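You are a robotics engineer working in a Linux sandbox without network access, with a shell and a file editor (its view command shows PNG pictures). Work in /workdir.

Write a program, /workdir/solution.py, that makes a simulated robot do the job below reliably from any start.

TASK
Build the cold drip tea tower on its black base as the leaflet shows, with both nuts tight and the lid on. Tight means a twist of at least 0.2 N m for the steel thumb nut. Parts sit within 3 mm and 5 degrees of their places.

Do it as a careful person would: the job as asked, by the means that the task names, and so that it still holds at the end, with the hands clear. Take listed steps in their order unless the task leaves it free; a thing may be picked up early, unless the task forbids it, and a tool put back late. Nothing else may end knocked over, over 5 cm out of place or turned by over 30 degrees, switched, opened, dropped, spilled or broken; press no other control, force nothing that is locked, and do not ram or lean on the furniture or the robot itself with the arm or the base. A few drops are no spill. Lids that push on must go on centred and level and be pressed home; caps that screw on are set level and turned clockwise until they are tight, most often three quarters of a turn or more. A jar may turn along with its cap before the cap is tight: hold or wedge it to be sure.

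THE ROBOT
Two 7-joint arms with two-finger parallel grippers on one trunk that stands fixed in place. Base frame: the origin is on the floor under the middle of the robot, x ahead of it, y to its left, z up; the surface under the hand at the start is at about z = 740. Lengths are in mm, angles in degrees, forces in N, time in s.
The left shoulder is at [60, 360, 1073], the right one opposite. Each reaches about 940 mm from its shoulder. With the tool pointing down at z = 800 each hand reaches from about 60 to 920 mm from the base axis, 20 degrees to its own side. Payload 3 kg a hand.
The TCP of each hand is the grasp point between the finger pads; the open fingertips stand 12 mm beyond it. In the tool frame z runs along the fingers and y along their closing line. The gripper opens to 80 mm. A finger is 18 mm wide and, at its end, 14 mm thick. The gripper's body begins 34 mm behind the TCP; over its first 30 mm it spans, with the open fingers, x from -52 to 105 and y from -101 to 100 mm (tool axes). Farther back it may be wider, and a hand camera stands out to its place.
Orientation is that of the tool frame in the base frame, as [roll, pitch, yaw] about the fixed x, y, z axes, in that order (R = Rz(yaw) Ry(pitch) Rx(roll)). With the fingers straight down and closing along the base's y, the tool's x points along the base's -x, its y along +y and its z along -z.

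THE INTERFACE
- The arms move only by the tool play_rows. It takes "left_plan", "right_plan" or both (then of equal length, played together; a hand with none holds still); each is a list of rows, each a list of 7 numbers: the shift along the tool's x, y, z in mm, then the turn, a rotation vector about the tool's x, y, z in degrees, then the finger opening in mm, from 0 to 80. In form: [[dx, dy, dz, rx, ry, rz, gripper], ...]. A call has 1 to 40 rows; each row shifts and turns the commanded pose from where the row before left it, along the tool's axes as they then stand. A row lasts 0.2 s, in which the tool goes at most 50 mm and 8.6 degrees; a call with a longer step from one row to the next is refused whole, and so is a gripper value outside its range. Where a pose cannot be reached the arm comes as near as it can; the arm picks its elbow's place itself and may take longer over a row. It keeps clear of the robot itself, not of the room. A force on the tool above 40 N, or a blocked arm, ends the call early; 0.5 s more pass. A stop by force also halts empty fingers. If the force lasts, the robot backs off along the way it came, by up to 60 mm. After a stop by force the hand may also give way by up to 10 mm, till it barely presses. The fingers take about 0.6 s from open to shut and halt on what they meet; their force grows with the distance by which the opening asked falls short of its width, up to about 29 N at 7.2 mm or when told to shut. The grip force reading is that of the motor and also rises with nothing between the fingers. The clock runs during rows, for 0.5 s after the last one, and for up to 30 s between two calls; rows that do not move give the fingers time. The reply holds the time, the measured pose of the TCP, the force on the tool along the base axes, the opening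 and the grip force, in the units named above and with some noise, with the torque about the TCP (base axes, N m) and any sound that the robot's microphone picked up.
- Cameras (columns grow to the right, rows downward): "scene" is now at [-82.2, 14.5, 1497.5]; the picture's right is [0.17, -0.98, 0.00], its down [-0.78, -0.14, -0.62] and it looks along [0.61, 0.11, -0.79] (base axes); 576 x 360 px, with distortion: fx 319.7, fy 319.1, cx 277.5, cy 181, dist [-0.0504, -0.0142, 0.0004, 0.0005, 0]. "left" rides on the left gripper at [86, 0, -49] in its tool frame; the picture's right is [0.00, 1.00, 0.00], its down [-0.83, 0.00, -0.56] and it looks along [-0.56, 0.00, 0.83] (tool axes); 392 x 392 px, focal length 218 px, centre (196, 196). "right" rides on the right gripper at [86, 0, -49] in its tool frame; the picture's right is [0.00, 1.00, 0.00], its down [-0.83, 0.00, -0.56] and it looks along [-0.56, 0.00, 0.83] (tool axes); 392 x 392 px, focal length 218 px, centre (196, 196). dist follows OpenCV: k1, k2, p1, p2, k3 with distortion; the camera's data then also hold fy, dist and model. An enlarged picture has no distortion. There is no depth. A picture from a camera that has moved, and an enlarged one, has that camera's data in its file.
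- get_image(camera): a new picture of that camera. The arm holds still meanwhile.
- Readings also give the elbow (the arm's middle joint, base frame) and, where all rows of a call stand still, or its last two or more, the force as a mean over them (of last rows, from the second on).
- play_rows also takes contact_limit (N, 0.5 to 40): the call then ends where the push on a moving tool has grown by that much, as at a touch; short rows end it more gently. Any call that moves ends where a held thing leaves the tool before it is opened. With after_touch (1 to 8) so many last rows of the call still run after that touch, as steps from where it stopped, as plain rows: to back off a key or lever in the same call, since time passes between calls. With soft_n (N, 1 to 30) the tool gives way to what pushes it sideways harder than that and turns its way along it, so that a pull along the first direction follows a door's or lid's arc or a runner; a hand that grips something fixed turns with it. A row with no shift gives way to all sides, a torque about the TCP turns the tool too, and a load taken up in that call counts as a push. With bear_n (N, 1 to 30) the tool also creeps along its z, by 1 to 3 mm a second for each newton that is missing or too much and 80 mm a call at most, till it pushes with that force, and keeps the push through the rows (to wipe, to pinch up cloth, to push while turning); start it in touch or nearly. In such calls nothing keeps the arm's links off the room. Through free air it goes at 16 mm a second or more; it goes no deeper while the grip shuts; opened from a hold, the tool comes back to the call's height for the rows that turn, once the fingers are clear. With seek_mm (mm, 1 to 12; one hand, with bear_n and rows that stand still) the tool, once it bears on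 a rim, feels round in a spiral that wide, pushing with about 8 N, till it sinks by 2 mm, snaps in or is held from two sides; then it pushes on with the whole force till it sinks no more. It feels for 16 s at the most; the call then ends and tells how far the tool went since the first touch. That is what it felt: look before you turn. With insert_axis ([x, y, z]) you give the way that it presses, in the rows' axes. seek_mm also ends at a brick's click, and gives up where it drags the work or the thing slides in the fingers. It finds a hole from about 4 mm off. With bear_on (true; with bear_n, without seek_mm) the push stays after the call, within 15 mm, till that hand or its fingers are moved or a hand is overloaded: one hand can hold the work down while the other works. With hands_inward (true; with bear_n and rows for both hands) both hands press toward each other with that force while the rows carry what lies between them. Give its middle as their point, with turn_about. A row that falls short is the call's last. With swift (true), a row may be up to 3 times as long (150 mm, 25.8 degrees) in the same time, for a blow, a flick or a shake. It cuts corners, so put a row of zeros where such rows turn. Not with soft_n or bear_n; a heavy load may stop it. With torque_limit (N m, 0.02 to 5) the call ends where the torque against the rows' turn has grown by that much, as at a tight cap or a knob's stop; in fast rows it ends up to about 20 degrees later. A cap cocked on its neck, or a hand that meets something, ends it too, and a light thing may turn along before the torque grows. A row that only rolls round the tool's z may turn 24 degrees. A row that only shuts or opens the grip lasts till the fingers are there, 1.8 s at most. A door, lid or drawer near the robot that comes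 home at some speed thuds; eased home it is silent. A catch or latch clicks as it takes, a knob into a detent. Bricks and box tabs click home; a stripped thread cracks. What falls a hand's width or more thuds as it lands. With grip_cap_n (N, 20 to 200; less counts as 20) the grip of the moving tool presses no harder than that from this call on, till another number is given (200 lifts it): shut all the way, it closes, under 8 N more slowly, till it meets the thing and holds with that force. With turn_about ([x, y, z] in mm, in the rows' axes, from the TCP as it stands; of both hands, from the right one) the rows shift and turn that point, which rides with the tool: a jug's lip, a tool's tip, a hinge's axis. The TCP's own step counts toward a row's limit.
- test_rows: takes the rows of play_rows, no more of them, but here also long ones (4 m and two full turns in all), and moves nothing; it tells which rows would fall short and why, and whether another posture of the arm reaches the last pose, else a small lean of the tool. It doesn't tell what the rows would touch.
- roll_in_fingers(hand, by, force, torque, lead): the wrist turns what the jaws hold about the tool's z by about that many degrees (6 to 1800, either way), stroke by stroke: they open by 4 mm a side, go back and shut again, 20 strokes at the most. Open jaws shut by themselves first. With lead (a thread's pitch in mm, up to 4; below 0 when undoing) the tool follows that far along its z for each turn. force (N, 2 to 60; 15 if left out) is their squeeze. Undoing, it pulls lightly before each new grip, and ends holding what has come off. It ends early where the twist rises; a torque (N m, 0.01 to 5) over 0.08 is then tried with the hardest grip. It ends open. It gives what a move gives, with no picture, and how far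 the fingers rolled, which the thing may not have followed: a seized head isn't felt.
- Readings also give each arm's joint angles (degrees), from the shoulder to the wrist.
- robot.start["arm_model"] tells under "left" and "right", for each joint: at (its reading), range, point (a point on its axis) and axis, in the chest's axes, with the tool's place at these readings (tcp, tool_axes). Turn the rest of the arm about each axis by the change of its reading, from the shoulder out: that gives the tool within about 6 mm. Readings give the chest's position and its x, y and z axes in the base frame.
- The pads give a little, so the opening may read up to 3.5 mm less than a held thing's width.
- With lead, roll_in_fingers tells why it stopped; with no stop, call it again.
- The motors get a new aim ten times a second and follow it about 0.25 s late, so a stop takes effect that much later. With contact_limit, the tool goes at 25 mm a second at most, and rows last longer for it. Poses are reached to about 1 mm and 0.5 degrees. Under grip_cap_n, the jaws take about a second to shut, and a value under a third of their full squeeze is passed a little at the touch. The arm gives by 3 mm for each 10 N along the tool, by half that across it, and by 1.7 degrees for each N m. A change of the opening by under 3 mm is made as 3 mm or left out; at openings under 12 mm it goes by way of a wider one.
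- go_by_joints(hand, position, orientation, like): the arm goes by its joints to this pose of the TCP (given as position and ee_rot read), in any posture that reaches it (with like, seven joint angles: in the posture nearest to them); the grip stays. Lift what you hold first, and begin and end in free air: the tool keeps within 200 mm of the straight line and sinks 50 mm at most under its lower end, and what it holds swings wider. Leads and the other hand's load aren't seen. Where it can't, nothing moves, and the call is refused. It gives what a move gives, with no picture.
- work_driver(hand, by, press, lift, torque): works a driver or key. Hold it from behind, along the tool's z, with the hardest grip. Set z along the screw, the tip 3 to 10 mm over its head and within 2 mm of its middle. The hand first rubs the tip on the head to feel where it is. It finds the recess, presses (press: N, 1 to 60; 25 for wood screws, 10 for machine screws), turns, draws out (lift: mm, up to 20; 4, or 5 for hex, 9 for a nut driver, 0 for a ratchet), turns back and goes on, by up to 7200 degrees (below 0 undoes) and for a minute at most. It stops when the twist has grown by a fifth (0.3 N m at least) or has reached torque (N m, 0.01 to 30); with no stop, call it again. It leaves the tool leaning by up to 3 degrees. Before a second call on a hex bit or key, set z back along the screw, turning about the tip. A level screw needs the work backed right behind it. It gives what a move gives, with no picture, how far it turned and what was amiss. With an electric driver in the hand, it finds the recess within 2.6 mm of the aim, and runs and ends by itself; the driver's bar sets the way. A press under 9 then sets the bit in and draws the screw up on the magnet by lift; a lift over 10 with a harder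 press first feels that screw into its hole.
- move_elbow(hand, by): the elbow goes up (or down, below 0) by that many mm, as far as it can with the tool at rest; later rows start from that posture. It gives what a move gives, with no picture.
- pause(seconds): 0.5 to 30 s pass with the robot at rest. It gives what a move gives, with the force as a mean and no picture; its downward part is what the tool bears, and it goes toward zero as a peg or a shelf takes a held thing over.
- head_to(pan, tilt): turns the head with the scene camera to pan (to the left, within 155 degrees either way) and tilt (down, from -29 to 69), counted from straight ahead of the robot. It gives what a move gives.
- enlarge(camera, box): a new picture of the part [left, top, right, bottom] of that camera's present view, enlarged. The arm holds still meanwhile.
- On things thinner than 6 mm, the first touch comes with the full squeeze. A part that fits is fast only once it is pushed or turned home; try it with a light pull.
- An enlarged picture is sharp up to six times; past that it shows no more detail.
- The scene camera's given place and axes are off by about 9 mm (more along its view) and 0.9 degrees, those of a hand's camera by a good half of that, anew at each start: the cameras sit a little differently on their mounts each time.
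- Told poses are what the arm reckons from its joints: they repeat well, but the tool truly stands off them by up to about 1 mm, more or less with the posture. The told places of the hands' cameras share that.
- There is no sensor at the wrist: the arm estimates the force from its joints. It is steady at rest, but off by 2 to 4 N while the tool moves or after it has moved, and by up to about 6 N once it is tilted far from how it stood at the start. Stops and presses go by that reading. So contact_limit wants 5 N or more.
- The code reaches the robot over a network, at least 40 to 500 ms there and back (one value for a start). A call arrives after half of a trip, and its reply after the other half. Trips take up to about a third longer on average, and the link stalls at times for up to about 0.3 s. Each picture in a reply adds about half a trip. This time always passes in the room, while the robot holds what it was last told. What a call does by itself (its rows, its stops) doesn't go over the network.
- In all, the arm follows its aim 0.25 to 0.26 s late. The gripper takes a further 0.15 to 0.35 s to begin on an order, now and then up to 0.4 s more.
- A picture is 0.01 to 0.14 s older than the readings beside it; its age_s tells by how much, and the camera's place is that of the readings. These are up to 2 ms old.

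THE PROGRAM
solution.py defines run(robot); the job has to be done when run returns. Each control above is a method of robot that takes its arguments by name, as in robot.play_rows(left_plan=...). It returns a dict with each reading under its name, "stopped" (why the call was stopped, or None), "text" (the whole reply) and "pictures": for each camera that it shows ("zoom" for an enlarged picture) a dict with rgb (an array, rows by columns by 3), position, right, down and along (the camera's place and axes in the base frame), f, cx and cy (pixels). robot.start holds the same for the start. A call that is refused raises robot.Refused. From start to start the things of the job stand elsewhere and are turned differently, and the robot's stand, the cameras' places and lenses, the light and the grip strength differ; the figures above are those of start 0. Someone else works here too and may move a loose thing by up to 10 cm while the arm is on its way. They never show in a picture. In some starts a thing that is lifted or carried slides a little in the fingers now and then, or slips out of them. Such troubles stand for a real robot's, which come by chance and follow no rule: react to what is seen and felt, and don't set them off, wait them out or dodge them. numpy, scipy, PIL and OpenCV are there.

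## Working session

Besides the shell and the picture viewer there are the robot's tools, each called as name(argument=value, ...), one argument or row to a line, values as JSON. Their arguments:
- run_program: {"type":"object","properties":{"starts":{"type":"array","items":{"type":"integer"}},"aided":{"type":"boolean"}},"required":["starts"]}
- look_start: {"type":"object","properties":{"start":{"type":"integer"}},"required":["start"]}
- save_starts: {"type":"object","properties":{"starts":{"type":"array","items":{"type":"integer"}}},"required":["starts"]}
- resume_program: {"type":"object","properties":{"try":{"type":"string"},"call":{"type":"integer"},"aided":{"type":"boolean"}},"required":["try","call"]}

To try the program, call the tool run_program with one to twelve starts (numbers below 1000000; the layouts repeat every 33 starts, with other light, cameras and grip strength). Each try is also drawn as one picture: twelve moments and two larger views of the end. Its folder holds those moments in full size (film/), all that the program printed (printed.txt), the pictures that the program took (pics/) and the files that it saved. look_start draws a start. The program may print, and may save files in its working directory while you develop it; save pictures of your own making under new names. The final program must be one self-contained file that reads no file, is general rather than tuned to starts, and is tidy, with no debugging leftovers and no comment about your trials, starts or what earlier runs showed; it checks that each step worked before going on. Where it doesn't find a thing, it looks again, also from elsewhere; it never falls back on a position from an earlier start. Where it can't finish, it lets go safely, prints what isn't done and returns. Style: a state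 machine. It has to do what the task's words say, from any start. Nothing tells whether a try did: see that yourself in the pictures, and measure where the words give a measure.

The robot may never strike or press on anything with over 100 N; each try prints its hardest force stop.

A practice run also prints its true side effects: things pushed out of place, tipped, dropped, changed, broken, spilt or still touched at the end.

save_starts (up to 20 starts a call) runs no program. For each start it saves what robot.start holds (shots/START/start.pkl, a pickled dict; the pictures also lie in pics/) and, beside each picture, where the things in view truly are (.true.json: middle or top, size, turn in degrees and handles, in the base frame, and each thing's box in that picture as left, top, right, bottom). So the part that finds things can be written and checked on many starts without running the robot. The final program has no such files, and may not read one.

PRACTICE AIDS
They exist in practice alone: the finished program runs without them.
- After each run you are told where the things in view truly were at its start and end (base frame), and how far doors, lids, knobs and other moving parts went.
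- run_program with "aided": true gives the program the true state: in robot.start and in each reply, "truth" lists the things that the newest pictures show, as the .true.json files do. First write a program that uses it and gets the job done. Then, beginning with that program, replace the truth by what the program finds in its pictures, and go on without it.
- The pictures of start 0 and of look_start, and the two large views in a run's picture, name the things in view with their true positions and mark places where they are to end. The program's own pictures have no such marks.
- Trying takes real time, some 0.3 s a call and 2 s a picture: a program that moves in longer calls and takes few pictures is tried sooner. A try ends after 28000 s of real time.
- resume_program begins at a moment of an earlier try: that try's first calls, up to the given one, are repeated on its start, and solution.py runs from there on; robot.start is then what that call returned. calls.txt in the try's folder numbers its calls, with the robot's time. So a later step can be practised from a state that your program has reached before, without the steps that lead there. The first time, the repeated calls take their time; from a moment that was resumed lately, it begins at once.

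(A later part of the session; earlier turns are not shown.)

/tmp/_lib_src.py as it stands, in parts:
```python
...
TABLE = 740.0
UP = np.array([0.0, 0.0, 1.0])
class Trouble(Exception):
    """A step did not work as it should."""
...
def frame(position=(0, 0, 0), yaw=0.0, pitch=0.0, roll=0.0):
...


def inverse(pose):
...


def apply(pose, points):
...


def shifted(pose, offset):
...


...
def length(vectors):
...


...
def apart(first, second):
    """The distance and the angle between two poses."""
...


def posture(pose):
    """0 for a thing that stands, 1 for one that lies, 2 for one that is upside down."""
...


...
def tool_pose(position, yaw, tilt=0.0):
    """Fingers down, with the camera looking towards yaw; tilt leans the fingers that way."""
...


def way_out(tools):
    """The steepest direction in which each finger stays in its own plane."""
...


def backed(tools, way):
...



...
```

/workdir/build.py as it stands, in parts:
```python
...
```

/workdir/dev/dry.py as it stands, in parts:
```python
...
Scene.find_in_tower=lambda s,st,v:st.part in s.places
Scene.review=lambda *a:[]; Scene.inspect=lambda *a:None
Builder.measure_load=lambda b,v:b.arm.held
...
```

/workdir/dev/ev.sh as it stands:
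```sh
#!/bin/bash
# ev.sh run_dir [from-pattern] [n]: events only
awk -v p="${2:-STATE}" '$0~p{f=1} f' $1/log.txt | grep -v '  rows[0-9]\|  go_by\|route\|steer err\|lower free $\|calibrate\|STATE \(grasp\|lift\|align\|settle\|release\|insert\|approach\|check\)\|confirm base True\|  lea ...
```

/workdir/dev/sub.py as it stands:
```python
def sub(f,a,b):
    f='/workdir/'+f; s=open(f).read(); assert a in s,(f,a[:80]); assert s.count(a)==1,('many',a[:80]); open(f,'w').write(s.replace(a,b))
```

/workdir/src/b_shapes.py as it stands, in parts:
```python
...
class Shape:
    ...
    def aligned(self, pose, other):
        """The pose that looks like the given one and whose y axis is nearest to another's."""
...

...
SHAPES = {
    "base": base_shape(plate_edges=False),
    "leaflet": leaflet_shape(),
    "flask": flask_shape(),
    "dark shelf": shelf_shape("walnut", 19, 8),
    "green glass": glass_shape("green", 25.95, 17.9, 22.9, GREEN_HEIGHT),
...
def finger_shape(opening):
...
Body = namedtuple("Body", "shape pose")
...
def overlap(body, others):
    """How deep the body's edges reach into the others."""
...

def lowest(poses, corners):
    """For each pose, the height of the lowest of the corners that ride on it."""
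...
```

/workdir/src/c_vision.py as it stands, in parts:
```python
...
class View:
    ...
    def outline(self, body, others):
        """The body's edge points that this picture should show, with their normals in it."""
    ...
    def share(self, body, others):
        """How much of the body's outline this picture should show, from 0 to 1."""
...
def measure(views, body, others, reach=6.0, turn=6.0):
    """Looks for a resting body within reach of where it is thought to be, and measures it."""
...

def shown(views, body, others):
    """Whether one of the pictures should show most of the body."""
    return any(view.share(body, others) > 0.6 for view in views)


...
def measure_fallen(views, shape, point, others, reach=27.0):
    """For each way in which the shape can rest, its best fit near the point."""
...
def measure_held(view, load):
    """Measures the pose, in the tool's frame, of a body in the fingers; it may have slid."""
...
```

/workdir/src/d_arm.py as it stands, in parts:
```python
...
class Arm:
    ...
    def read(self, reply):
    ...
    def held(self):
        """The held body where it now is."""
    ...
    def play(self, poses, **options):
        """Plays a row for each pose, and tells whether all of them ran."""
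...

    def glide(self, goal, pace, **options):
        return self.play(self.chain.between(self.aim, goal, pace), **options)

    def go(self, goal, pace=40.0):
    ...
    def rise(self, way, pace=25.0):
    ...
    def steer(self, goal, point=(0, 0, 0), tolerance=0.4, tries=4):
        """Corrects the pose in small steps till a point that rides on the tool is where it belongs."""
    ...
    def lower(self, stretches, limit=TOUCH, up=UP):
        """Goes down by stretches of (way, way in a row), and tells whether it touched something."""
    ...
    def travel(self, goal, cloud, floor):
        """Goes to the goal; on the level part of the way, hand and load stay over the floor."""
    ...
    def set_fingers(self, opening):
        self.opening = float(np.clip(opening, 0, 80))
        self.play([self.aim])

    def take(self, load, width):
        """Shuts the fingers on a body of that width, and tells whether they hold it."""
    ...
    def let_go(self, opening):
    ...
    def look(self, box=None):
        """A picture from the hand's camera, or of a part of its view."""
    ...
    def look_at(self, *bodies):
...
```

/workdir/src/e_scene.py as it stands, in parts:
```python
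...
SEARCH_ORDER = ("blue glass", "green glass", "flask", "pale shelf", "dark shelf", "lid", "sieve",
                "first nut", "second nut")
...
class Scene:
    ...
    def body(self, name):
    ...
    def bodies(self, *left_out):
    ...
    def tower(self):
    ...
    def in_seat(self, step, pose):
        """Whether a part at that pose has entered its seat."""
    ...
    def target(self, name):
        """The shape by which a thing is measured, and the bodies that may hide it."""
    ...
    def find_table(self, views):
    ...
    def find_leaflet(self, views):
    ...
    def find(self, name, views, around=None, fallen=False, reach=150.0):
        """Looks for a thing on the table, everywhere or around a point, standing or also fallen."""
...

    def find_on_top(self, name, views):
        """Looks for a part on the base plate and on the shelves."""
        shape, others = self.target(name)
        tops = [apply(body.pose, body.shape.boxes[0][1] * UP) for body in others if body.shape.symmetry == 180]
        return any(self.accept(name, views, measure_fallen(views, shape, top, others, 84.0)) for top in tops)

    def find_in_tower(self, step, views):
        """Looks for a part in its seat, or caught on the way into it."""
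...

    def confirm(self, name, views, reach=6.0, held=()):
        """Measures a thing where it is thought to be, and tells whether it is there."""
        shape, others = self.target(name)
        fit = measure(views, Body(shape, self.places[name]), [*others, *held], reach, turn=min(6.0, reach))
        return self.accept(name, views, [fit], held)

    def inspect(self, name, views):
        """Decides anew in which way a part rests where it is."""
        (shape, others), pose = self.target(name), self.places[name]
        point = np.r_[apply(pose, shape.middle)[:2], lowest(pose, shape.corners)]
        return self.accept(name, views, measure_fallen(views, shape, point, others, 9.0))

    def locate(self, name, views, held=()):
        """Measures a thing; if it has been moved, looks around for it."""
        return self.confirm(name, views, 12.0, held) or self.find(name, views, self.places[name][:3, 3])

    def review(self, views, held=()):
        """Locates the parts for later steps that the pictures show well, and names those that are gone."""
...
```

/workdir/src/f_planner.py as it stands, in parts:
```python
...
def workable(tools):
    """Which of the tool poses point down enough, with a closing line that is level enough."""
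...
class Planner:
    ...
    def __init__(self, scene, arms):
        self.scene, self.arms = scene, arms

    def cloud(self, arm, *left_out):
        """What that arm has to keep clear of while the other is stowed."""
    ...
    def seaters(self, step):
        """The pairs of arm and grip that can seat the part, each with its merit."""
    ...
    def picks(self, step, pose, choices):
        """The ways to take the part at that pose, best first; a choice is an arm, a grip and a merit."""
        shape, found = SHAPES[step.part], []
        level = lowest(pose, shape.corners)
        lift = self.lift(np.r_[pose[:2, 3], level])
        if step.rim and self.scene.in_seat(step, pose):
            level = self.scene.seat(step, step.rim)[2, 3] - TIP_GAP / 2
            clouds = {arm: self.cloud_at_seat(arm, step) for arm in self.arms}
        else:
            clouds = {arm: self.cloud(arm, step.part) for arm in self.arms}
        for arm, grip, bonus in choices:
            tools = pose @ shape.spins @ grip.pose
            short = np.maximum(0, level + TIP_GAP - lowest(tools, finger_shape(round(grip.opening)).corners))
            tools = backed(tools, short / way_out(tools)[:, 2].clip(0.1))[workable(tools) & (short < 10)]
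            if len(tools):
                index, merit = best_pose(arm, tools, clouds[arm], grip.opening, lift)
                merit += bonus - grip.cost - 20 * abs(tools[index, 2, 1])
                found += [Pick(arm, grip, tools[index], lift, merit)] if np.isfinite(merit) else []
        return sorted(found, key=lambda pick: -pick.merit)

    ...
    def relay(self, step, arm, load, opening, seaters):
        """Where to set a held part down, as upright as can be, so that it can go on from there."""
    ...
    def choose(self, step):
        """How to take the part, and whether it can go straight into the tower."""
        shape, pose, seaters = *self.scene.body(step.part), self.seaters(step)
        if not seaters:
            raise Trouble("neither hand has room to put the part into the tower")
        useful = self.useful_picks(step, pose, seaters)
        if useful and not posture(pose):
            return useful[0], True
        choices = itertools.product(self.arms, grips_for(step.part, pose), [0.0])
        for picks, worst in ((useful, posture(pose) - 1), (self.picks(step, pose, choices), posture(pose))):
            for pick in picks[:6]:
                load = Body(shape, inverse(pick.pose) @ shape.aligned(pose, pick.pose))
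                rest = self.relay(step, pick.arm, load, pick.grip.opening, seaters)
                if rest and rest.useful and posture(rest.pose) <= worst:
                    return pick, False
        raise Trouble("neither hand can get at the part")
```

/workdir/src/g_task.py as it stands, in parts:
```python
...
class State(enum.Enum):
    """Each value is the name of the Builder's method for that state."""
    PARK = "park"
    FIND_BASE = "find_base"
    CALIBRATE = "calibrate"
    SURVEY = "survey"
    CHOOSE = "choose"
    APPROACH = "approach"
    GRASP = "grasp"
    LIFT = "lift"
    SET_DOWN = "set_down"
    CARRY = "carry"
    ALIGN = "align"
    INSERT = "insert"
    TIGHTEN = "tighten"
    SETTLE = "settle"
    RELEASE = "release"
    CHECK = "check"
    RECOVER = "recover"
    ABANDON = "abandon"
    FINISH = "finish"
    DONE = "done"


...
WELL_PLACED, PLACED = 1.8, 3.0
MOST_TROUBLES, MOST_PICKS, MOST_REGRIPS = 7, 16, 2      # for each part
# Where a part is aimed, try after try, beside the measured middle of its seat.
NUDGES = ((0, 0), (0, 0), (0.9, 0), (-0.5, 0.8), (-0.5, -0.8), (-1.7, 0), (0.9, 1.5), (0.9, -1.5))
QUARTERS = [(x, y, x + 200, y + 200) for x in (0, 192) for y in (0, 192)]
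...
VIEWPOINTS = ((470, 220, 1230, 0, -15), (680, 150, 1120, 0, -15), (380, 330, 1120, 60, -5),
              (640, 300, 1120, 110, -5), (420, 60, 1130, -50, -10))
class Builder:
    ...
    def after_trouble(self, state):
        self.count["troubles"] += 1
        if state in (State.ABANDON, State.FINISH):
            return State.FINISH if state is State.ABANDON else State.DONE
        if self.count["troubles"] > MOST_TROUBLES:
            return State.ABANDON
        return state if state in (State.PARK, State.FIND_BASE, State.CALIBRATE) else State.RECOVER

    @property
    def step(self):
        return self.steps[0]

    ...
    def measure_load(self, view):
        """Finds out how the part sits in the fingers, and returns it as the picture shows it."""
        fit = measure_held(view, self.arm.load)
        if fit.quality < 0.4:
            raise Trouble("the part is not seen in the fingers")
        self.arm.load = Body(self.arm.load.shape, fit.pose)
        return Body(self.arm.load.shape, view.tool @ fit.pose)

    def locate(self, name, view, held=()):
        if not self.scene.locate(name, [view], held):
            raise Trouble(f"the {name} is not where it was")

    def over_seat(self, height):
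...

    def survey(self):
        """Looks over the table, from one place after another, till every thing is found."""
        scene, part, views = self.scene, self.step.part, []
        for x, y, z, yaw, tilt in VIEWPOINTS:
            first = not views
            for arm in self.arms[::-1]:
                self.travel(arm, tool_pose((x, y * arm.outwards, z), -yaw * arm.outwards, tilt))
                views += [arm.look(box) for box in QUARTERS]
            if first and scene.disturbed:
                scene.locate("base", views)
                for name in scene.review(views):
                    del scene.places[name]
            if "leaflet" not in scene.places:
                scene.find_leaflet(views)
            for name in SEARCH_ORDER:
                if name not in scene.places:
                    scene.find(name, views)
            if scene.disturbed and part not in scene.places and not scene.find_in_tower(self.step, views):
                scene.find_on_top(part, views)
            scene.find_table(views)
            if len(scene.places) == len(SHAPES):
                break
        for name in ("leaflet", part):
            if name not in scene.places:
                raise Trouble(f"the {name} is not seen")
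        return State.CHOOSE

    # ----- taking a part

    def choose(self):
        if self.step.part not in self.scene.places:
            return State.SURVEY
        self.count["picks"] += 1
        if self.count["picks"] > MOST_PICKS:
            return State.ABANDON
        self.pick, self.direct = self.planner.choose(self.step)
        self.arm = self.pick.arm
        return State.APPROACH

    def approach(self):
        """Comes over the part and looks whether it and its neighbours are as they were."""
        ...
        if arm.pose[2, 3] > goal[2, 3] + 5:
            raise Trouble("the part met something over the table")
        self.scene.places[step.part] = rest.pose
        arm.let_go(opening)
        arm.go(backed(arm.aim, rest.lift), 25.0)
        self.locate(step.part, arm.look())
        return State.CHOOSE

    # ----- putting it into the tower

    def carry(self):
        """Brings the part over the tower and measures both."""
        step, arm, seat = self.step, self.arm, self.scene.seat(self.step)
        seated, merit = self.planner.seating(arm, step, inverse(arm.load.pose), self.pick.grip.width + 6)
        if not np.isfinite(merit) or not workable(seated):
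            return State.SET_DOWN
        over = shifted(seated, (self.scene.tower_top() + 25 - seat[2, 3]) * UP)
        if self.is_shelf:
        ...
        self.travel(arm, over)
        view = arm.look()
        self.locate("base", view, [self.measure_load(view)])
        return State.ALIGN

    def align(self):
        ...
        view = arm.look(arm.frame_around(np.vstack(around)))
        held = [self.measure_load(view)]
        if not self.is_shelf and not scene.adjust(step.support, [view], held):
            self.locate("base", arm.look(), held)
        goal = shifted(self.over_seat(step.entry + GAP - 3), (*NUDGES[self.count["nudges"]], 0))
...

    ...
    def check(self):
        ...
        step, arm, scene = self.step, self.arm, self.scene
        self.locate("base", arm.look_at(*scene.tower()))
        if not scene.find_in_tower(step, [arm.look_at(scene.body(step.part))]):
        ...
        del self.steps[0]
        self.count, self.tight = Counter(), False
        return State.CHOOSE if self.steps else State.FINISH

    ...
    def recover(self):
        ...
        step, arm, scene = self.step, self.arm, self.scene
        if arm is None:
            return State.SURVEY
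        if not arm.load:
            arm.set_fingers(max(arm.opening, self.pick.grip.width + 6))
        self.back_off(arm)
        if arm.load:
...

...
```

```bash
cd /workdir && cat > /tmp/p1.py <<'EOF'
exec(open('/workdir/dev/sub.py').read())
G='/workdir/src/g_task.py'; A='/workdir/src/d_arm.py'; P='/workdir/src/f_planner.py'; E='/workdir/src/e_scene.py'
sub(G,'''    GRASP = "grasp"
''','''    GRASP = "grasp"
    LOOK_AROUND = "look_around"
''')
sub(G,'''        self.count["troubles"] += 1
        if state in (State.ABANDON, State.FINISH):
            return State.FINISH if state is State.ABANDON else State.DONE
        if self.count["troubles"] > MOST_TROUBLES:
            return State.ABANDON
''','''        if state in (State.ABANDON, State.FINISH):
            self.count["endings"] += 1
            return State.FINISH if self.count["endings"] < MOST_ENDINGS else State.DONE
        self.count["troubles"] += 1
        if self.count["troubles"] > MOST_TROUBLES:
            return State.ABANDON
        if state in (State.APPROACH, State.GRASP):
            self.planner.failed.append(self.pick.pose)
''')
sub(G,'''MOST_TROUBLES, MOST_PICKS, MOST_REGRIPS = 7, 16, 2      # for each part
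''','''MOST_TROUBLES, MOST_PICKS, MOST_REGRIPS = 9, 24, 2      # for each part
MOST_ENDINGS = 4
''')
sub(G,'''        """Finds out how the part sits in the fingers, and returns it as the picture shows it."""
        fit = measure_held(view, self.arm.load)
        if fit.quality < 0.4:
            raise Trouble("the part is not seen in the fingers")
        self.arm.load = Body(self.arm.load.shape, fit.pose)
        return Body(self.arm.load.shape, view.tool @ fit.pose)
''','''        """Finds out how the part sits in the fingers, and tells whether it is seen there."""
        fit = measure_held(view, self.arm.load)
        if fit.quality < 0.6:
            self.arm.refresh()
        if fit.quality > 0.4:
            self.arm.load = Body(self.arm.load.shape, fit.pose)
        return fit.quality > 0.4

    def load_in(self, view):
        """Measures the held part, and returns it where the picture shows it."""
        if not self.measure_load(view):
            raise Trouble("the part is not seen in the fingers")
        return Body(self.arm.load.shape, view.tool @ self.arm.load.pose)
''')
sub(G,'''    def locate(self, name, view, held=()):
        if not self.scene.locate(name, [view], held):
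            raise Trouble(f"the {name} is not where it was")
''','''    def locate_base(self, view, held=()):
        if not self.scene.locate("base", [view], held):
            raise Trouble("the base is not where it was")
''')
s=open(G).read()
a=s.index('    def survey(self):'); b=s.index('    # ----- putting it into the tower')
new='''    def survey(self):
        """Looks over the table, from one place after another, till every thing is found."""
        scene, part, views = self.scene, self.step.part, []
        for index, (x, y, z, yaw, tilt) in enumerate(VIEWPOINTS):
            for arm in self.arms[::-1]:
                self.travel(arm, tool_pose((x, y * arm.outwards, z), -yaw * arm.outwards, tilt))
                views += [arm.look(box) for box in QUARTERS]
            # Fallen parts are harder to make out, so they are judged from more sides.
            if index >= scene.disturbed and scene.find_all(self.step, views):
                break
        for name in ("leaflet", part):
            if name not in scene.places:
                scene.mistakes.clear()
                raise Trouble(f"the {name} is not seen")
        return State.CHOOSE

    # ----- taking a part

    def choose(self):
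        if self.step.part not in self.scene.places:
            return State.SURVEY
        self.count["picks"] += 1
        if self.count["picks"] > MOST_PICKS:
            return State.ABANDON
        self.pick, self.direct = self.planner.choose(self.step)
        self.arm = self.pick.arm
        return State.APPROACH

    def approach(self):
        """Comes over the part and looks whether it and its neighbours are as they were."""
        arm, scene = self.arm, self.scene
        planned = dict(scene.places)
        arm.set_fingers(self.pick.grip.opening)
        self.travel(arm, backed(self.pick.pose, self.pick.lift))
        if not self.sight_part(scene.disturbed):
            return State.LOOK_AROUND
        scene.review([arm.look()])
        return State.GRASP if self.follow_part(planned) else State.CHOOSE

    def sight_part(self, may_have_fallen):
        """Measures the part from close by, and tells whether it is there."""
        name, scene = self.step.part, self.scene
        views = [self.arm.look_at(scene.body(name))]
        if not shown(views, scene.body(name), scene.bodies(name), 0.25):
            return True
        if may_have_fallen and not scene.in_seat(self.step, scene.places[name]):
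            return scene.inspect(name, views)
        return scene.confirm(name, views)

    def follow_part(self, planned):
        """Moves the pick along with the part, and tells whether things are still much as planned."""
        before, now = planned[self.step.part], self.scene.places[self.step.part]
        turns = self.is_shelf or posture(now) == 1 or posture(now) != posture(before)
        change = now @ inverse(before) if turns else frame((now - before)[:3, 3])
        self.pick = self.pick._replace(pose=change @ self.pick.pose)
        moved = max(apart(pose, self.scene.places[name])[0] for name, pose in planned.items())
        return max(moved, apart(change, np.eye(4))[1]) < 8

    def grasp(self):
        """Goes down to the part, with a look at it half way and one at the end, and shuts the fingers."""
        name, arm, scene = self.step.part, self.arm, self.scene
        arm.go(backed(self.pick.pose, self.pick.lift))
        up = way_out(self.pick.pose)
        for way, pace in ((35.0, 5.0), (0.0, 2.5)):
            if arm.lower([((arm.pose - self.pick.pose)[:3, 3] @ up - way, pace)], up=up):
                raise Trouble("the hand met something on its way to the part")
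            planned = dict(scene.places)
            there = self.sight_part(scene.disturbed and way > 0)
            if not (there and self.follow_part(planned)):
                arm.go(backed(arm.aim, self.pick.lift - way), 25.0)
                return State.CHOOSE if there else State.LOOK_AROUND
            arm.steer(backed(self.pick.pose, way), tolerance=0.7, tries=2)
        # The fingers will centre the part between them, and leave it as it is in the other two ways.
        pose = SHAPES[name].aligned(scene.places[name], self.pick.pose)
        planned, found = inverse(self.pick.pose) @ pose, inverse(arm.pose) @ pose
        load = Body(SHAPES[name], shifted(planned, (found - planned)[:3, 3] * [1, 0, 1]))
        if not arm.take(load, self.pick.grip.width):
            raise Trouble("the fingers did not shut on the part")
        del scene.places[name]
        scene.mistakes.clear()
        self.count["nudges"] = self.count["setbacks"] = 0
        return State.LIFT

    def look_around(self):
        """The part is not under the hand; it may have been moved."""
        name, scene = self.step.part, self.scene
        middle = apply(scene.places.pop(name), SHAPES[name].middle)
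        scene.mistakes.append(middle)
        if not scene.find(name, [self.arm.look()], middle, scene.disturbed):
            raise Trouble("the part is not where it was")
        return State.CHOOSE

    def lift(self):
        """Lifts the part; one that has been taken again in its seat stays in there."""
        step, arm = self.step, self.arm
        if self.direct and self.scene.in_seat(step, arm.held.pose):
            if self.is_nut:
                return State.TIGHTEN
            arm.rise(2.0)
            self.load_in(arm.look_at(arm.held))
            return State.INSERT
        arm.go(backed(arm.aim, self.pick.lift), 25.0)
        return State.CARRY if self.direct else State.SET_DOWN

    def set_down(self):
        """Puts the part on a free spot from which it can be taken anew."""
        step, arm, opening = self.step, self.arm, self.pick.grip.opening
        self.measure_load(arm.look_at(arm.held))
        rest = self.planner.relay(step, arm, arm.load, opening, self.planner.seaters(step))
        if rest is None:
            raise Trouble("there is no free spot for the part")
        letting_go = rest.tool @ arm.load.pose
        self.travel(arm, backed(rest.tool, rest.lift))
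        view = arm.look()
        doubt = 5 if self.measure_load(view) else 25
        self.scene.review([view], [arm.held])
        if overlap(Body(arm.load.shape, rest.pose), self.scene.bodies()) > -12:
            return State.SET_DOWN
        goal, fingers = letting_go @ inverse(arm.load.pose), finger_shape(round(opening)).corners
        goal = shifted(goal, max(0.0, TABLE + 1.5 - lowest(goal, fingers)) * UP)
        arm.go(backed(goal, rest.lift))
        spare = min(4.0, lowest(goal, fingers) - TABLE - 1.5)
        arm.lower([(rest.lift - 1 - doubt, 5.0), (1 + doubt + spare, 0.8)], up=way_out(goal))
        if arm.pose[2, 3] > goal[2, 3] + doubt:
            raise Trouble("the part met something over the table")
        self.scene.places[step.part] = rest.pose
        arm.let_go(opening)
        arm.go(backed(arm.aim, rest.lift), 25.0)
        return State.CHOOSE

'''
open(G,'w').write(s[:a]+new+s[b:])
sub(G,'''        self.locate("base", view, [self.measure_load(view)])''','''        self.locate_base(view, [self.load_in(view)])''')
sub(G,'''        held = [self.measure_load(view)]''','''        held = [self.load_in(view)]''')
sub(G,'''            self.locate("base", arm.look(), held)''','''            self.locate_base(arm.look(), held)''')
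sub(G,'''        self.locate("base", arm.look_at(*scene.tower()))''','''        self.locate_base(arm.look_at(*scene.tower()))''')
sub(G,'''        self.count, self.tight = Counter(), False
''','''        self.count, self.tight, self.planner.failed = Counter(), False, []
''')
sub(G,'''        if arm is None:
            return State.SURVEY
        if not arm.load:
''','''        if arm is None:
            return State.SURVEY
        arm.refresh()
        if not arm.load:
''')
sub(A,'''    def glide(self, goal, pace, **options):''','''    def refresh(self):
        """Takes new readings; they tell whether the load is still there."""
        self.play([self.aim])

    def glide(self, goal, pace, **options):''')
sub(A,'''        self.opening = float(np.clip(opening, 0, 80))
        self.play([self.aim])
''','''        self.opening = float(np.clip(opening, 0, 80))
        self.refresh()
''')
sub('/workdir/src/c_vision.py','''def shown(views, body, others):
    """Whether one of the pictures should show most of the body."""
    return any(view.share(body, others) > 0.6 for view in views)''','''def shown(views, body, others, share=0.6):
    """Whether one of the pictures should show that share of the body's outline."""
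    return any(view.share(body, others) > share for view in views)''')
sub(E,'''    def find_on_top(self, name, views):''','''    def find_all(self, step, views):
        """Looks for every thing whose place is not known, and tells whether all of them are known now."""
        if self.disturbed:
            self.locate("base", views)
            for name in self.review(views):
                del self.places[name]
        if "leaflet" not in self.places:
            self.find_leaflet(views)
        for name in SEARCH_ORDER:
            if name not in self.places:
                self.find(name, views, fallen=self.disturbed)
        if self.disturbed and step.part not in self.places and not self.find_in_tower(step, views):
            self.find_on_top(step.part, views)
        self.find_table(views)
        return len(self.places) == len(SHAPES)

    def find_on_top(self, name, views):''')
sub(E,'''    def confirm(self, name, views, reach=6.0, held=()):
        """Measures a thing where it is thought to be, and tells whether it is there."""
        shape, others = self.target(name)
        fit = measure(views, Body(shape, self.places[name]), [*others, *held], reach, turn=min(6.0, reach))
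''','''    def confirm(self, name, views, held=()):
        """Measures a thing where it is thought to be, and tells whether it is there."""
        shape, others = self.target(name)
        fit = measure(views, Body(shape, self.places[name]), [*others, *held], 12.0)
''')
sub(E,'''self.confirm(name, views, 12.0, held) or''','''self.confirm(name, views, held) or''')
sub(E,'''measure_fallen(views, shape, point, others, 9.0))''','''measure_fallen(views, shape, point, others, 12.0))''')
sub(P,'''        self.scene, self.arms = scene, arms
''','''        self.scene, self.arms = scene, arms
        self.failed = []            # tool poses at which the next part could not be taken
''')
sub(P,'''            tools = backed(tools, short / way_out(tools)[:, 2].clip(0.1))[workable(tools) & (short < 10)]
''','''            tools = backed(tools, short / way_out(tools)[:, 2].clip(0.1))[workable(tools) & (short < 10)]
            for failed in self.failed:
                tools = tools[length((tools - failed)[:, :3] @ np.diag([40, 40, 40, 1])).max(1) > 15]
''')
sub(P,'''        raise Trouble("neither hand can get at the part")''','''        self.failed.clear()
        raise Trouble("neither hand can get at the part")''')
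EOF
python3 /tmp/p1.py && grep -n "confirm(\|\.locate(" src/*.py && sed -i 's/^Scene.review=lambda \*a:\[\]; Scene.inspect=lambda \*a:None/Scene.review=lambda *a:[]; Scene.inspect=lambda *a:True; Builder.sight_part=lambda *a:True; Builder.load_in=lambda b,v:b.arm.held/' dev/dry.py && cat dev/lib.py | head -20
```

```text
Traceback (most recent call last):
  File "/tmp/p1.py", line 3, in <module>
    sub(G,'''    GRASP = "grasp"
    ~~~^^^^^^^^^^^^^^^^^^^^^^^^^
  File "<string>", line 2, in sub
FileNotFoundError: [Errno 2] No such file or directory: '/workdir//workdir/src/g_task.py'
```

```bash
cd /workdir && cat dev/sub.py && sed -i "s#G='/workdir/src/g_task.py'; A='/workdir/src/d_arm.py'; P='/workdir/src/f_planner.py'; E='/workdir/src/e_scene.py'#G='src/g_task.py'; A='src/d_arm.py'; P='src/f_planner.py'; E='src/e_scene.py'#; s#sub('/workdir/src/c_vision.py'#sub('src/c_vision.py'#" /tmp/p1.py && python3 /tmp/p1.py && grep -n "confirm(\|\.locate(" src/*.py && sed -i 's/^Scene.review=lambda \*a:\[\]; Scene.inspect=lambda \*a:None/Scene.review=lambda *a:[]; Scene.inspect=lambda *a:True; Builder.sight_part=lambda *a:True; Builder.load_in=lambda b,v:b.arm.held/' dev/dry.py && cat dev/lib.py | head -20
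```

```text
def sub(f,a,b):
    f='/workdir/'+f; s=open(f).read(); assert a in s,(f,a[:80]); assert s.count(a)==1,('many',a[:80]); open(f,'w').write(s.replace(a,b))
src/e_scene.py:131:            self.locate("base", views)
src/e_scene.py:160:    def confirm(self, name, views, held=()):
src/e_scene.py:174:        return self.confirm(name, views, held) or self.find(name, views, self.places[name][:3, 3])
src/e_scene.py:180:                and not self.locate(name, views, held)]
src/g_task.py:132:        if not self.scene.locate("base", [view], held):
src/g_task.py:237:        return scene.confirm(name, views)
import pickle,json,time,sys,glob,os
_src=''.join(open(f).read()+'\n' for f in sorted(glob.glob('/workdir/src/*.py')))
open('/tmp/_lib_src.py','w').write(_src)
exec(compile(_src,'/tmp/_lib_src.py','exec'))
np.set_printoptions(precision=2,suppress=True,linewidth=200)
NAMES={'tea tower base':'base','amber tea flask':'flask','green leaf glass':'green glass','blue water glass':'blue glass','dark lower shelf':'dark shelf','pale upper shelf':'pale shelf','leaf sieve':'sieve','wooden tower lid':'lid','steel thumb nut':'first nut','tea tower leaflet':'leaflet'}
def truth_of(things):
    T={}
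    for t in things:
        n=NAMES.get(t['name'])
        if n is None: continue
        if n in T: n='second nut'
        T[n]=frame([*t['centre'][:2],t['centre'][2]-t['size'][2]/2],t['yaw'])
    return T
def shot(i):
    s=pickle.load(open(f'/workdir/shots/{i%33}/start.pkl','rb'))
    return s,truth_of(json.load(open(f'/workdir/shots/{i%33}/pics/000_scene.true.json'))['things'])
def overlay(view, bodies, others=(), scale=2, colours=((255,0,255),(0,255,255),(255,255,0),(255,0,0))):
    im=cv2.resize(view.rgb,None,fx=scale,fy=scale,interpolation=cv2.INTER_CUBIC).copy()
    for k,b in enumerate(bodies):
```

```bash
cd /workdir && cat > /tmp/p2.py <<'EOF'
exec(open('/workdir/dev/sub.py').read())
G='src/g_task.py'
sub(G,'''> -12:
            return State.SET_DOWN
''','''> -12:
            raise Trouble("the spot for the part is no longer free")
''')
EOF
python3 /tmp/p2.py && export OMP_NUM_THREADS=1 && timeout 500 python3 dev/dry.py all "[0,17,29]" && python3 build.py
```

```text
0 10s c334 sw166 dark:l*58/18/L0 pale:r*58/18/L0 pale:r58/0/L0   | 
17 10s c334 sw180 flask:r*56/22/L0 pale:r58/0/L0   | 
29 9s c331 sw177 green:l*52/22/L0 pale:l16/0/L0   | 
2344 lines
```

run_program(
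  starts=[41,42,43,44,45,46],
  aided=true,
)

```text
start 41: the program ran to its end; ended at 435 s after 257 calls; force stops 0; side effects: none; picture: runs/017_start41/film.png
truly, at the start (base frame, mm): tea tower base middle [522.0, 168.0, 852.0], turned -175.0 degrees; amber tea flask middle [764.0, 254.0, 773.0], turned 162.0 degrees; green leaf glass middle [725.0, -63.0, 778.0], turned 23.0 degrees; blue water glass middle [286.0, 133.0, 786.0], turned -10.0 degrees; dark lower shelf middle [413.0, -33.0, 747.0], turned -42.0 degrees; pale upper shelf middle [818.0, 59.0, 747.0], turned 0.0 degrees; leaf sieve middle [280.0, 298.0, 769.0], turned 56.0 degrees; wooden tower lid middle [405.0, 338.0, 756.0], turned -105.0 degrees; steel thumb nut middle [666.0, 254.0, 748.0], turned -82.0 degrees; steel thumb nut middle [579.0, 10.0, 748.0], turned 169.0 degrees; tea tower leaflet middle [691.0, 434.0, 873.0], turned -6.0 degrees
truly, at the end (base frame, mm): tea tower base middle [522.0, 168.0, 852.0], turned -175.0 degrees; amber tea flask middle [522.0, 168.0, 797.0], turned -92.0 degrees; green leaf glass middle [522.0, 168.0, 874.0], turned 69.0 degrees; blue water glass middle [286.0, 133.0, 786.0], turned -10.0 degrees; dark lower shelf middle [522.0, 168.0, 851.0], turned 5.0 degrees; pale upper shelf middle [818.0, 59.0, 747.0], turned 0.0 degrees; leaf sieve middle [280.0, 298.0, 769.0], turned 56.0 degrees; wooden tower lid middle [405.0, 338.0, 756.0], turned -105.0 degrees; steel thumb nut middle [666.0, 254.0, 748.0], turned -82.0 degrees; steel thumb nut middle [579.0, 10.0, 748.0], turned 169.0 degrees
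approach, sieve: it found no way there; nothing moved
survey, sieve: the right arm has no free way
Not done; these are not in the tower: sieve, pale shelf, first nut, second nut, blue glass, lid.
calls 249 pics 67 t 435 cpu 50

start 42: the program ran to its end; ended at 1078 s after 489 calls; force stops 0; side effects: none; picture: runs/017_start42/film.png
truly, at the start (base frame, mm): tea tower base middle [437.0, -5.0, 852.0], turned 176.0 degrees; amber tea flask middle [825.0, 58.0, 773.0], turned 151.0 degrees; green leaf glass middle [522.0, 126.0, 778.0], turned 62.0 degrees; blue water glass middle [308.0, 133.0, 786.0], turned -161.0 degrees; dark lower shelf middle [630.0, -104.0, 747.0], turned 83.0 degrees; pale upper shelf middle [753.0, -108.0, 747.0], turned -84.0 degrees; leaf sieve middle [474.0, -161.0, 769.0], turned -104.0 degrees; wooden tower lid middle [265.0, 1.0, 756.0], turned -137.0 degrees; steel thumb nut middle [359.0, -213.0, 748.0], turned 52.0 degrees; steel thumb nut middle [318.0, -131.0, 748.0], turned -19.0 degrees; tea tower leaflet middle [669.0, 312.0, 873.0], turned -1.0 degrees
truly, at the end (base frame, mm): tea tower base middle [437.0, -4.0, 852.0], turned 177.0 degrees; amber tea flask middle [438.0, -4.0, 797.0], turned 93.0 degrees; green leaf glass middle [437.0, -4.0, 874.0], turned 64.0 degrees; blue water glass middle [437.0, -5.0, 974.0], turned 131.0 degrees; dark lower shelf middle [437.0, -4.0, 851.0], turned -3.0 degrees; pale upper shelf middle [437.0, -5.0, 943.0], turned -3.0 degrees; wooden tower lid middle [438.0, -5.0, 1028.0], turned 7.0 degrees; steel thumb nut middle [373.0, -1.0, 958.0], turned -90.0 degrees; steel thumb nut middle [501.0, -8.0, 958.0], turned -31.0 degrees
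lift, lid: the part has left the fingers
The tower is built.
calls 489 pics 121 t 1078 cpu 53

start 43: the program ran to its end; ended at 1083 s after 453 calls; force stops 0; side effects: none; picture: runs/017_start43/film.png
truly, at the start (base frame, mm): tea tower base middle [476.0, 140.0, 852.0], turned -133.0 degrees; amber tea flask middle [836.0, 108.0, 773.0], turned 158.0 degrees; green leaf glass middle [817.0, 277.0, 778.0], turned 28.0 degrees; blue water glass middle [522.0, -91.0, 786.0], turned -152.0 degrees; dark lower shelf middle [642.0, 85.0, 747.0], turned 97.0 degrees; pale upper shelf middle [740.0, 98.0, 747.0], turned 86.0 degrees; leaf sieve middle [435.0, 387.0, 769.0], turned 127.0 degrees; wooden tower lid middle [299.0, 137.0, 756.0], turned 15.0 degrees; steel thumb nut middle [389.0, -59.0, 748.0], turned 14.0 degrees; steel thumb nut middle [663.0, 215.0, 748.0], turned 36.0 degrees; tea tower leaflet middle [726.0, 436.0, 873.0], turned -2.0 degrees
truly, at the end (base frame, mm): tea tower base middle [476.0, 139.0, 852.0], turned -133.0 degrees; amber tea flask middle [476.0, 139.0, 797.0], turned 7.0 degrees; green leaf glass middle [476.0, 140.0, 874.0], turned -135.0 degrees; blue water glass middle [475.0, 139.0, 974.0], turned -105.0 degrees; dark lower shelf middle [476.0, 140.0, 851.0], turned 48.0 degrees; pale upper shelf middle [475.0, 140.0, 943.0], turned -133.0 degrees; wooden tower lid middle [476.0, 139.0, 1028.0], turned -148.0 degrees; steel thumb nut middle [519.0, 187.0, 958.0], turned -129.0 degrees; steel thumb nut middle [432.0, 92.0, 958.0], turned -36.0 degrees
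The tower is built.
calls 453 pics 107 t 1083 cpu 44

start 44: the program ran to its end; ended at 1771 s after 746 calls; force stops 0; side effects: none; picture: runs/017_start44/film.png
truly, at the start (base frame, mm): tea tower base middle [496.0, 153.0, 852.0], turned -58.0 degrees; amber tea flask middle [680.0, -149.0, 773.0], turned -26.0 degrees; green leaf glass middle [853.0, 93.0, 778.0], turned -17.0 degrees; blue water glass middle [275.0, 202.0, 786.0], turned -106.0 degrees; dark lower shelf middle [500.0, -153.0, 747.0], turned 107.0 degrees; pale upper shelf middle [700.0, 57.0, 747.0], turned 59.0 degrees; leaf sieve middle [422.0, -4.0, 769.0], turned -136.0 degrees; wooden tower lid middle [297.0, -27.0, 756.0], turned -84.0 degrees; steel thumb nut middle [743.0, -66.0, 748.0], turned -90.0 degrees; steel thumb nut middle [684.0, 190.0, 748.0], turned 111.0 degrees; tea tower leaflet middle [623.0, 377.0, 873.0], turned 1.0 degrees; press screw middle [980.0, 75.0, 781.0], turned 0.0 degrees
truly, at the end (base frame, mm): tea tower base middle [495.0, 151.0, 852.0], turned -60.0 degrees; amber tea flask middle [495.0, 152.0, 797.0], turned 136.0 degrees; green leaf glass middle [495.0, 152.0, 874.0], turned 163.0 degrees; blue water glass middle [495.0, 151.0, 974.0], turned 15.0 degrees; dark lower shelf middle [495.0, 152.0, 851.0], turned 120.0 degrees; pale upper shelf middle [495.0, 152.0, 943.0], turned 120.0 degrees; wooden tower lid middle [495.0, 152.0, 1028.0], turned 54.0 degrees; steel thumb nut middle [463.0, 206.0, 958.0], turned -173.0 degrees; steel thumb nut middle [527.0, 96.0, 958.0], turned 7.0 degrees
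lift, dark shelf: the part has left the fingers
insert, dark shelf: the part has left the fingers
lift, pale shelf: the part has left the fingers
lift, blue glass: the part has left the fingers
lift, lid: the part has left the fingers
The tower is built.
calls 746 pics 212 t 1771 cpu 117

start 45: the program ran to its end; ended at 1137 s after 485 calls; force stops 0; side effects: none; picture: runs/017_start45/film.png
truly, at the start (base frame, mm): tea tower base middle [562.0, 14.0, 852.0], turned 125.0 degrees; amber tea flask middle [800.0, -165.0, 773.0], turned -91.0 degrees; green leaf glass middle [815.0, -73.0, 778.0], turned 85.0 degrees; blue water glass middle [411.0, 175.0, 786.0], turned 75.0 degrees; dark lower shelf middle [713.0, 2.0, 747.0], turned 89.0 degrees; pale upper shelf middle [794.0, 143.0, 747.0], turned 9.0 degrees; leaf sieve middle [648.0, 169.0, 769.0], turned -129.0 degrees; wooden tower lid middle [698.0, -173.0, 756.0], turned 160.0 degrees; steel thumb nut middle [601.0, -169.0, 748.0], turned -61.0 degrees; steel thumb nut middle [430.0, -3.0, 748.0], turned 103.0 degrees; tea tower leaflet middle [745.0, 326.0, 873.0], turned -2.0 degrees
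truly, at the end (base frame, mm): tea tower base middle [562.0, 13.0, 852.0], turned 125.0 degrees; amber tea flask middle [563.0, 13.0, 797.0], turned -51.0 degrees; green leaf glass middle [563.0, 13.0, 874.0], turned -13.0 degrees; blue water glass middle [562.0, 13.0, 974.0], turned -161.0 degrees; dark lower shelf middle [563.0, 13.0, 851.0], turned -55.0 degrees; pale upper shelf middle [563.0, 13.0, 943.0], turned -55.0 degrees; wooden tower lid middle [562.0, 14.0, 1028.0], turned 139.0 degrees; steel thumb nut middle [526.0, 66.0, 958.0], turned 63.0 degrees; steel thumb nut middle [599.0, -39.0, 958.0], turned 28.0 degrees
The tower is built.
calls 485 pics 117 t 1137 cpu 53

start 46: the program ran to its end; ended at 665 s after 461 calls; force stops 0; side effects: none; picture: runs/017_start46/film.png
truly, at the start (base frame, mm): tea tower base middle [480.0, -19.0, 852.0], turned -16.0 degrees; amber tea flask middle [857.0, 88.0, 773.0], turned -132.0 degrees; green leaf glass middle [894.0, -103.0, 778.0], turned 104.0 degrees; blue water glass middle [520.0, 115.0, 786.0], turned -15.0 degrees; dark lower shelf middle [643.0, -2.0, 747.0], turned 92.0 degrees; pale upper shelf middle [766.0, -182.0, 747.0], turned 86.0 degrees; leaf sieve middle [398.0, 191.0, 769.0], turned -112.0 degrees; wooden tower lid middle [438.0, -164.0, 756.0], turned -23.0 degrees; steel thumb nut middle [291.0, -66.0, 748.0], turned 76.0 degrees; steel thumb nut middle [624.0, -194.0, 748.0], turned -151.0 degrees; tea tower leaflet middle [656.0, 287.0, 873.0], turned 0.0 degrees
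truly, at the end (base frame, mm): tea tower base middle [480.0, -19.0, 852.0], turned -16.0 degrees; amber tea flask middle [910.0, 9.0, 773.0], turned -129.0 degrees; green leaf glass middle [894.0, -103.0, 778.0], turned 104.0 degrees; blue water glass middle [520.0, 115.0, 786.0], turned -15.0 degrees; dark lower shelf middle [643.0, -2.0, 747.0], turned 92.0 degrees; pale upper shelf middle [766.0, -182.0, 747.0], turned 86.0 degrees; leaf sieve middle [398.0, 191.0, 769.0], turned -112.0 degrees; wooden tower lid middle [438.0, -164.0, 756.0], turned -23.0 degrees; steel thumb nut middle [291.0, -66.0, 748.0], turned 76.0 degrees; steel thumb nut middle [624.0, -194.0, 748.0], turned -151.0 degrees
choose, flask: neither hand can get at the part
Not done; these are not in the tower: flask, dark shelf, green glass, sieve, pale shelf, first nut, second nut, blue glass, lid.
calls 461 pics 171 t 665 cpu 158
```

```bash
cd /workdir && grep -n "REFUSED" -B6 runs/017_start41/log.txt | cut -c1-330 | head -70
```

```text
278-[ 305.6 c173] STATE choose sieve cpu 27 pics 51
279-[ 305.6 c173]   choose sieve right direct w 14 tilt 0 gap 6 ease 52 [280.31 299.53 796.95] part lean 0
280-[ 305.6 c173] STATE approach sieve cpu 28 pics 51
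281-[ 308.3 c174]     rows1 r [521.8, 167.4, 999.3] [-179.9, -0.6, -133.0] F [-1.6, 1.5, -0.6] M [-0.09, -0.12, -0.33] w 39.5 j [47, 31, 3, 85, -2, 65, 3]  
282-[ 308.3 c174]   route right 3 top 999
283-[ 310.7 c175]     go_by_joints r [279.8, 299.6, 999.7] [-179.8, -0.2, -54.0] F [1.7, 0.4, 0.6] M [0.0, 0.1, -0.06] w 39.5 j [73, 30, -2, 87, 1, 63, -55]  
284:[ 310.7 c175] REFUSED go_by_joints it found no way there; nothing moved {'position': array([280.3, 299.5, 897. ]), 'orientation': array([-180.,    0.,  -54.]), 'like': array([ 71.5,  36.6,   0. ,  91.7,  -0. ,  51.7, -54.5])}
285:[ 310.7 c175] REFUSED go_by_joints it found no way there; nothing moved {'position': array([281.2, 301.8, 947.9]), 'orientation': array([-179.9,   -0.1,  -54. ]), 'like': array([ 72.2,  33.1,  -0.8,  89.5,   0.3,  57.3, -54.6])}
286-[ 312.4 c176]     go_by_joints r [281.1, 301.0, 973.8] [-179.9, -0.1, -54.1] F [-1.1, 1.3, 0.7] M [-0.29, -0.26, -0.13] w 39.5 j [72, 31, -1, 88, 0, 60, -55]  
287:[ 312.4 c176] REFUSED go_by_joints it found no way there; nothing moved {'position': array([281.2, 301.8, 947.9]), 'orientation': array([-179.9,   -0.1,  -54. ]), 'like': array([ 72.2,  33.1,  -0.8,  89.5,   0.3,  57.3, -54.6])}
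288-[ 313.7 c177]     go_by_joints r [281.2, 301.2, 961.2] [-179.9, -0.1, -54.1] F [-0.1, -0.4, 0.6] M [0.08, -0.1, -0.21] w 39.5 j [71, 32, 1, 89, -1, 59, -54]  
289:[ 313.7 c177] REFUSED go_by_joints it found no way there; nothing moved {'position': array([281.2, 301.8, 947.9]), 'orientation': array([-179.9,   -0.1,  -54. ]), 'like': array([ 72.2,  33.1,  -0.8,  89.5,   0.3,  57.3, -54.6])}
--
335-[ 393.9 c222]     go_by_joints l [330.3, 520.2, 1150.5] [-179.9, -0.3, 179.8] F [1.5, -1.3, -0.7] M [0.06, 0.15, -0.05] w 18.6 j [-30, -45, 0, 147, 0, 79, -31]  
336-[ 393.9 c222]   route right 5 top 1150
337-[ 395.0 c223]     go_by_joints r [343.1, -529.8, 1149.8] [-179.8, 0.0, -179.8] F [-0.3, 0.9, 0.4] M [-0.15, -0.3, 0.01] w 39.5 j [-30, -42, 0, 145, 0, 77, -31]  
338-[ 397.1 c224]     go_by_joints r [486.3, -335.6, 1150.0] [-179.9, 0.2, -129.8] F [0.4, 1.0, 1.2] M [-0.1, -0.15, -0.18] w 39.5 j [4, -24, 0, 132, 0, 72, -47]  
339-[ 399.2 c225]     go_by_joints r [475.4, -42.0, 1150.4] [179.9, -0.2, -79.9] F [0.3, 0.5, -1.8] M [-0.02, -0.08, 0.0] w 39.5 j [34, -7, 3, 114, 0, 72, -63]  
340-[ 401.9 c226]     go_by_joints r [257.3, 227.4, 1151.0] [179.9, 0.2, -30.1] F [1.0, 1.8, -0.2] M [-0.2, -0.02, -0.18] w 39.5 j [69, 11, 2, 93, 0, 76, -78]  
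341:[ 401.9 c226] REFUSED go_by_joints it found no way there; nothing moved {'position': array([280.6, 299.2, 897. ]), 'orientation': array([-180.,    0.,  -30.]), 'like': array([ 71.5,  36.6,   0. ,  91.8,  -0. ,  51.6, -78.5])}
342-[ 403.7 c227]     go_by_joints r [274.3, 276.4, 1029.3] [179.9, 0.2, -30.1] F [-0.6, 0.6, 1.9] M [0.02, -0.07, 0.09] w 39.5 j [68, 24, 4, 92, -1, 64, -78]  
343:[ 403.7 c227] REFUSED go_by_joints it found no way there; nothing moved {'position': array([280.6, 299.2, 897. ]), 'orientation': array([-180.,    0.,  -30.]), 'like': array([ 71.5,  36.6,   0. ,  91.8,  -0. ,  51.6, -78.5])}
344-[ 406.0 c228]     go_by_joints r [277.8, 291.4, 963.6] [179.9, 0.2, -30.2] F [-0.2, 2.1, 0.7] M [-0.26, -0.16, 0.13] w 39.5 j [68, 30, 4, 92, -2, 58, -77]  
345:[ 406.0 c228] REFUSED go_by_joints it found no way there; nothing moved {'position': array([280.6, 299.2, 897. ]), 'orientation': array([-180.,    0.,  -30.]), 'like': array([ 71.5,  36.6,   0. ,  91.8,  -0. ,  51.6, -78.5])}
346:[ 406.0 c228] REFUSED go_by_joints it found no way there; nothing moved {'position': array([278.9, 296.5, 930.2]), 'orientation': array([179.9,   0.3, -30.1]), 'like': array([ 69.7,  33.4,   2.1,  91.9,  -1.1,  54.8, -77.8])}
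```

```bash
cd /workdir && W=220 dev/ev.sh runs/017_start46 "STATE choose" 40; grep -c REFUSED runs/017_start4*/log.txt
```

```text
[ 78.0 c66] STATE choose flask
[ 78.0 c66] choose flask left RELAY w 56 tilt 22 gap 41 ease 25 [856.51 87.29 786.54] part lean 0
[ 106.8 c72] accept confirm flask True q [0.81] col 0.83 [857.53 86.75 740.16] yaw -0.00 lean 0.02 moved [ 1.02 -0.53 -0.38] | truth-est [-0.52 1.24 -0.16] yaw -132.0 tilt 0
[ 106.8 c73] accept confirm green glass True q [0.73] col 0.96 [ 896.99 -109.3 739.33] yaw -0.00 lean 0.00 moved [ 2.54 -5.85 -0.47] | truth-est [-2.99 6.3 0.52] yaw 104.0 tilt 0
[ 112.4 c76] accept confirm flask False q [0.18] col 0.28 [853.7 75.46 740.04] yaw -0.00 lean 0.02 moved [ -3.83 -11.3 -0.12] | truth-est [ 56.31 -66.46 -0.04] yaw -129.0 tilt 0
[ 114.2 c77] STATE look_around flask
[ 114.2 c78] accept find flask True q [0.48] col 0.83 [912.63 7.23 740.01] yaw -0.00 lean 0.00 moved | truth-est [-2.63 1.77 -0.01] yaw -129.0 tilt 0
[ 114.2 c78] STATE choose flask
[ 114.2 c78] PRINT choose, flask: neither hand can get at the part
[ 114.2 c78] STATE recover flask
[ 116.9 c80] STATE survey flask
[ 162.5 c121] accept confirm green glass True q [0.51] col 0.97 [ 894.35 -103.17 739.11] yaw -0.00 lean 0.01 moved [-2.64 6.13 -0.22] | truth-est [-0.35 0.17 0.74] yaw 104.0 tilt 0
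[ 162.5 c121] accept find flask True q [0.51 0.51 0.51 0.51] col 0.73 [909.83 8.07 741.1 ] yaw -0.00 lean 0.01 moved | truth-est [ 0.17 0.93 -1.1 ] yaw -129.0 tilt 0
[ 162.5 c121] STATE choose flask
[ 162.5 c121] PRINT choose, flask: neither hand can get at the part
[ 162.5 c121] STATE recover flask
[ 180.1 c123] STATE survey flask
[ 226.2 c163] accept find flask True q [0.53 0.53 0.53 0.53] col 0.72 [910.11 8.11 741.12] yaw -0.00 lean 0.01 moved | truth-est [-0.11 0.89 -1.12] yaw -129.0 tilt 0
[ 226.2 c163] STATE choose flask
[ 226.2 c163] PRINT choose, flask: neither hand can get at the part
[ 226.2 c163] STATE recover flask
[ 243.2 c165] STATE survey flask
[ 290.0 c205] accept find flask True q [0.46 0.44 0.44 0.44] col 0.72 [909.66 8.42 741.23] yaw -0.00 lean 0.01 moved | truth-est [ 0.34 0.58 -1.23] yaw -129.0 tilt 0
[ 290.0 c205] STATE choose flask
[ 290.0 c205] PRINT choose, flask: neither hand can get at the part
[ 290.0 c205] STATE recover flask
[ 306.0 c207] STATE survey flask
[ 348.2 c247] accept find flask True q [0.46 0.46 0.46 0.46] col 0.72 [909.89 8.34 740.95] yaw -0.00 lean 0.01 moved | truth-est [ 0.11 0.66 -0.95] yaw -129.0 tilt 0
[ 348.2 c247] STATE choose flask
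[ 348.2 c247] PRINT choose, flask: neither hand can get at the part
[ 348.2 c247] STATE recover flask
[ 365.1 c249] STATE survey flask
[ 407.4 c289] accept find flask True q [0.48 0.48 0.48 0.44] col 0.72 [909.77 8.37 741.29] yaw -0.00 lean 0.01 moved | truth-est [ 0.23 0.63 -1.29] yaw -129.0 tilt 0
[ 407.4 c289] STATE choose flask
[ 407.4 c289] PRINT choose, flask: neither hand can get at the part
[ 407.4 c289] STATE recover flask
[ 423.6 c291] STATE survey flask
[ 466.2 c331] accept find flask True q [0.49 0.49 0.45 0.45] col 0.72 [909.72 8.29 741.17] yaw -0.00 lean 0.00 moved | truth-est [ 0.28 0.72 -1.17] yaw -129.0 tilt 0
[ 466.2 c331] STATE choose flask
[ 466.2 c331] PRINT choose, flask: neither hand can get at the part
runs/017_start41/log.txt:8
runs/017_start42/log.txt:0
runs/017_start43/log.txt:0
runs/017_start44/log.txt:0
runs/017_start45/log.txt:0
runs/017_start46/log.txt:0
```

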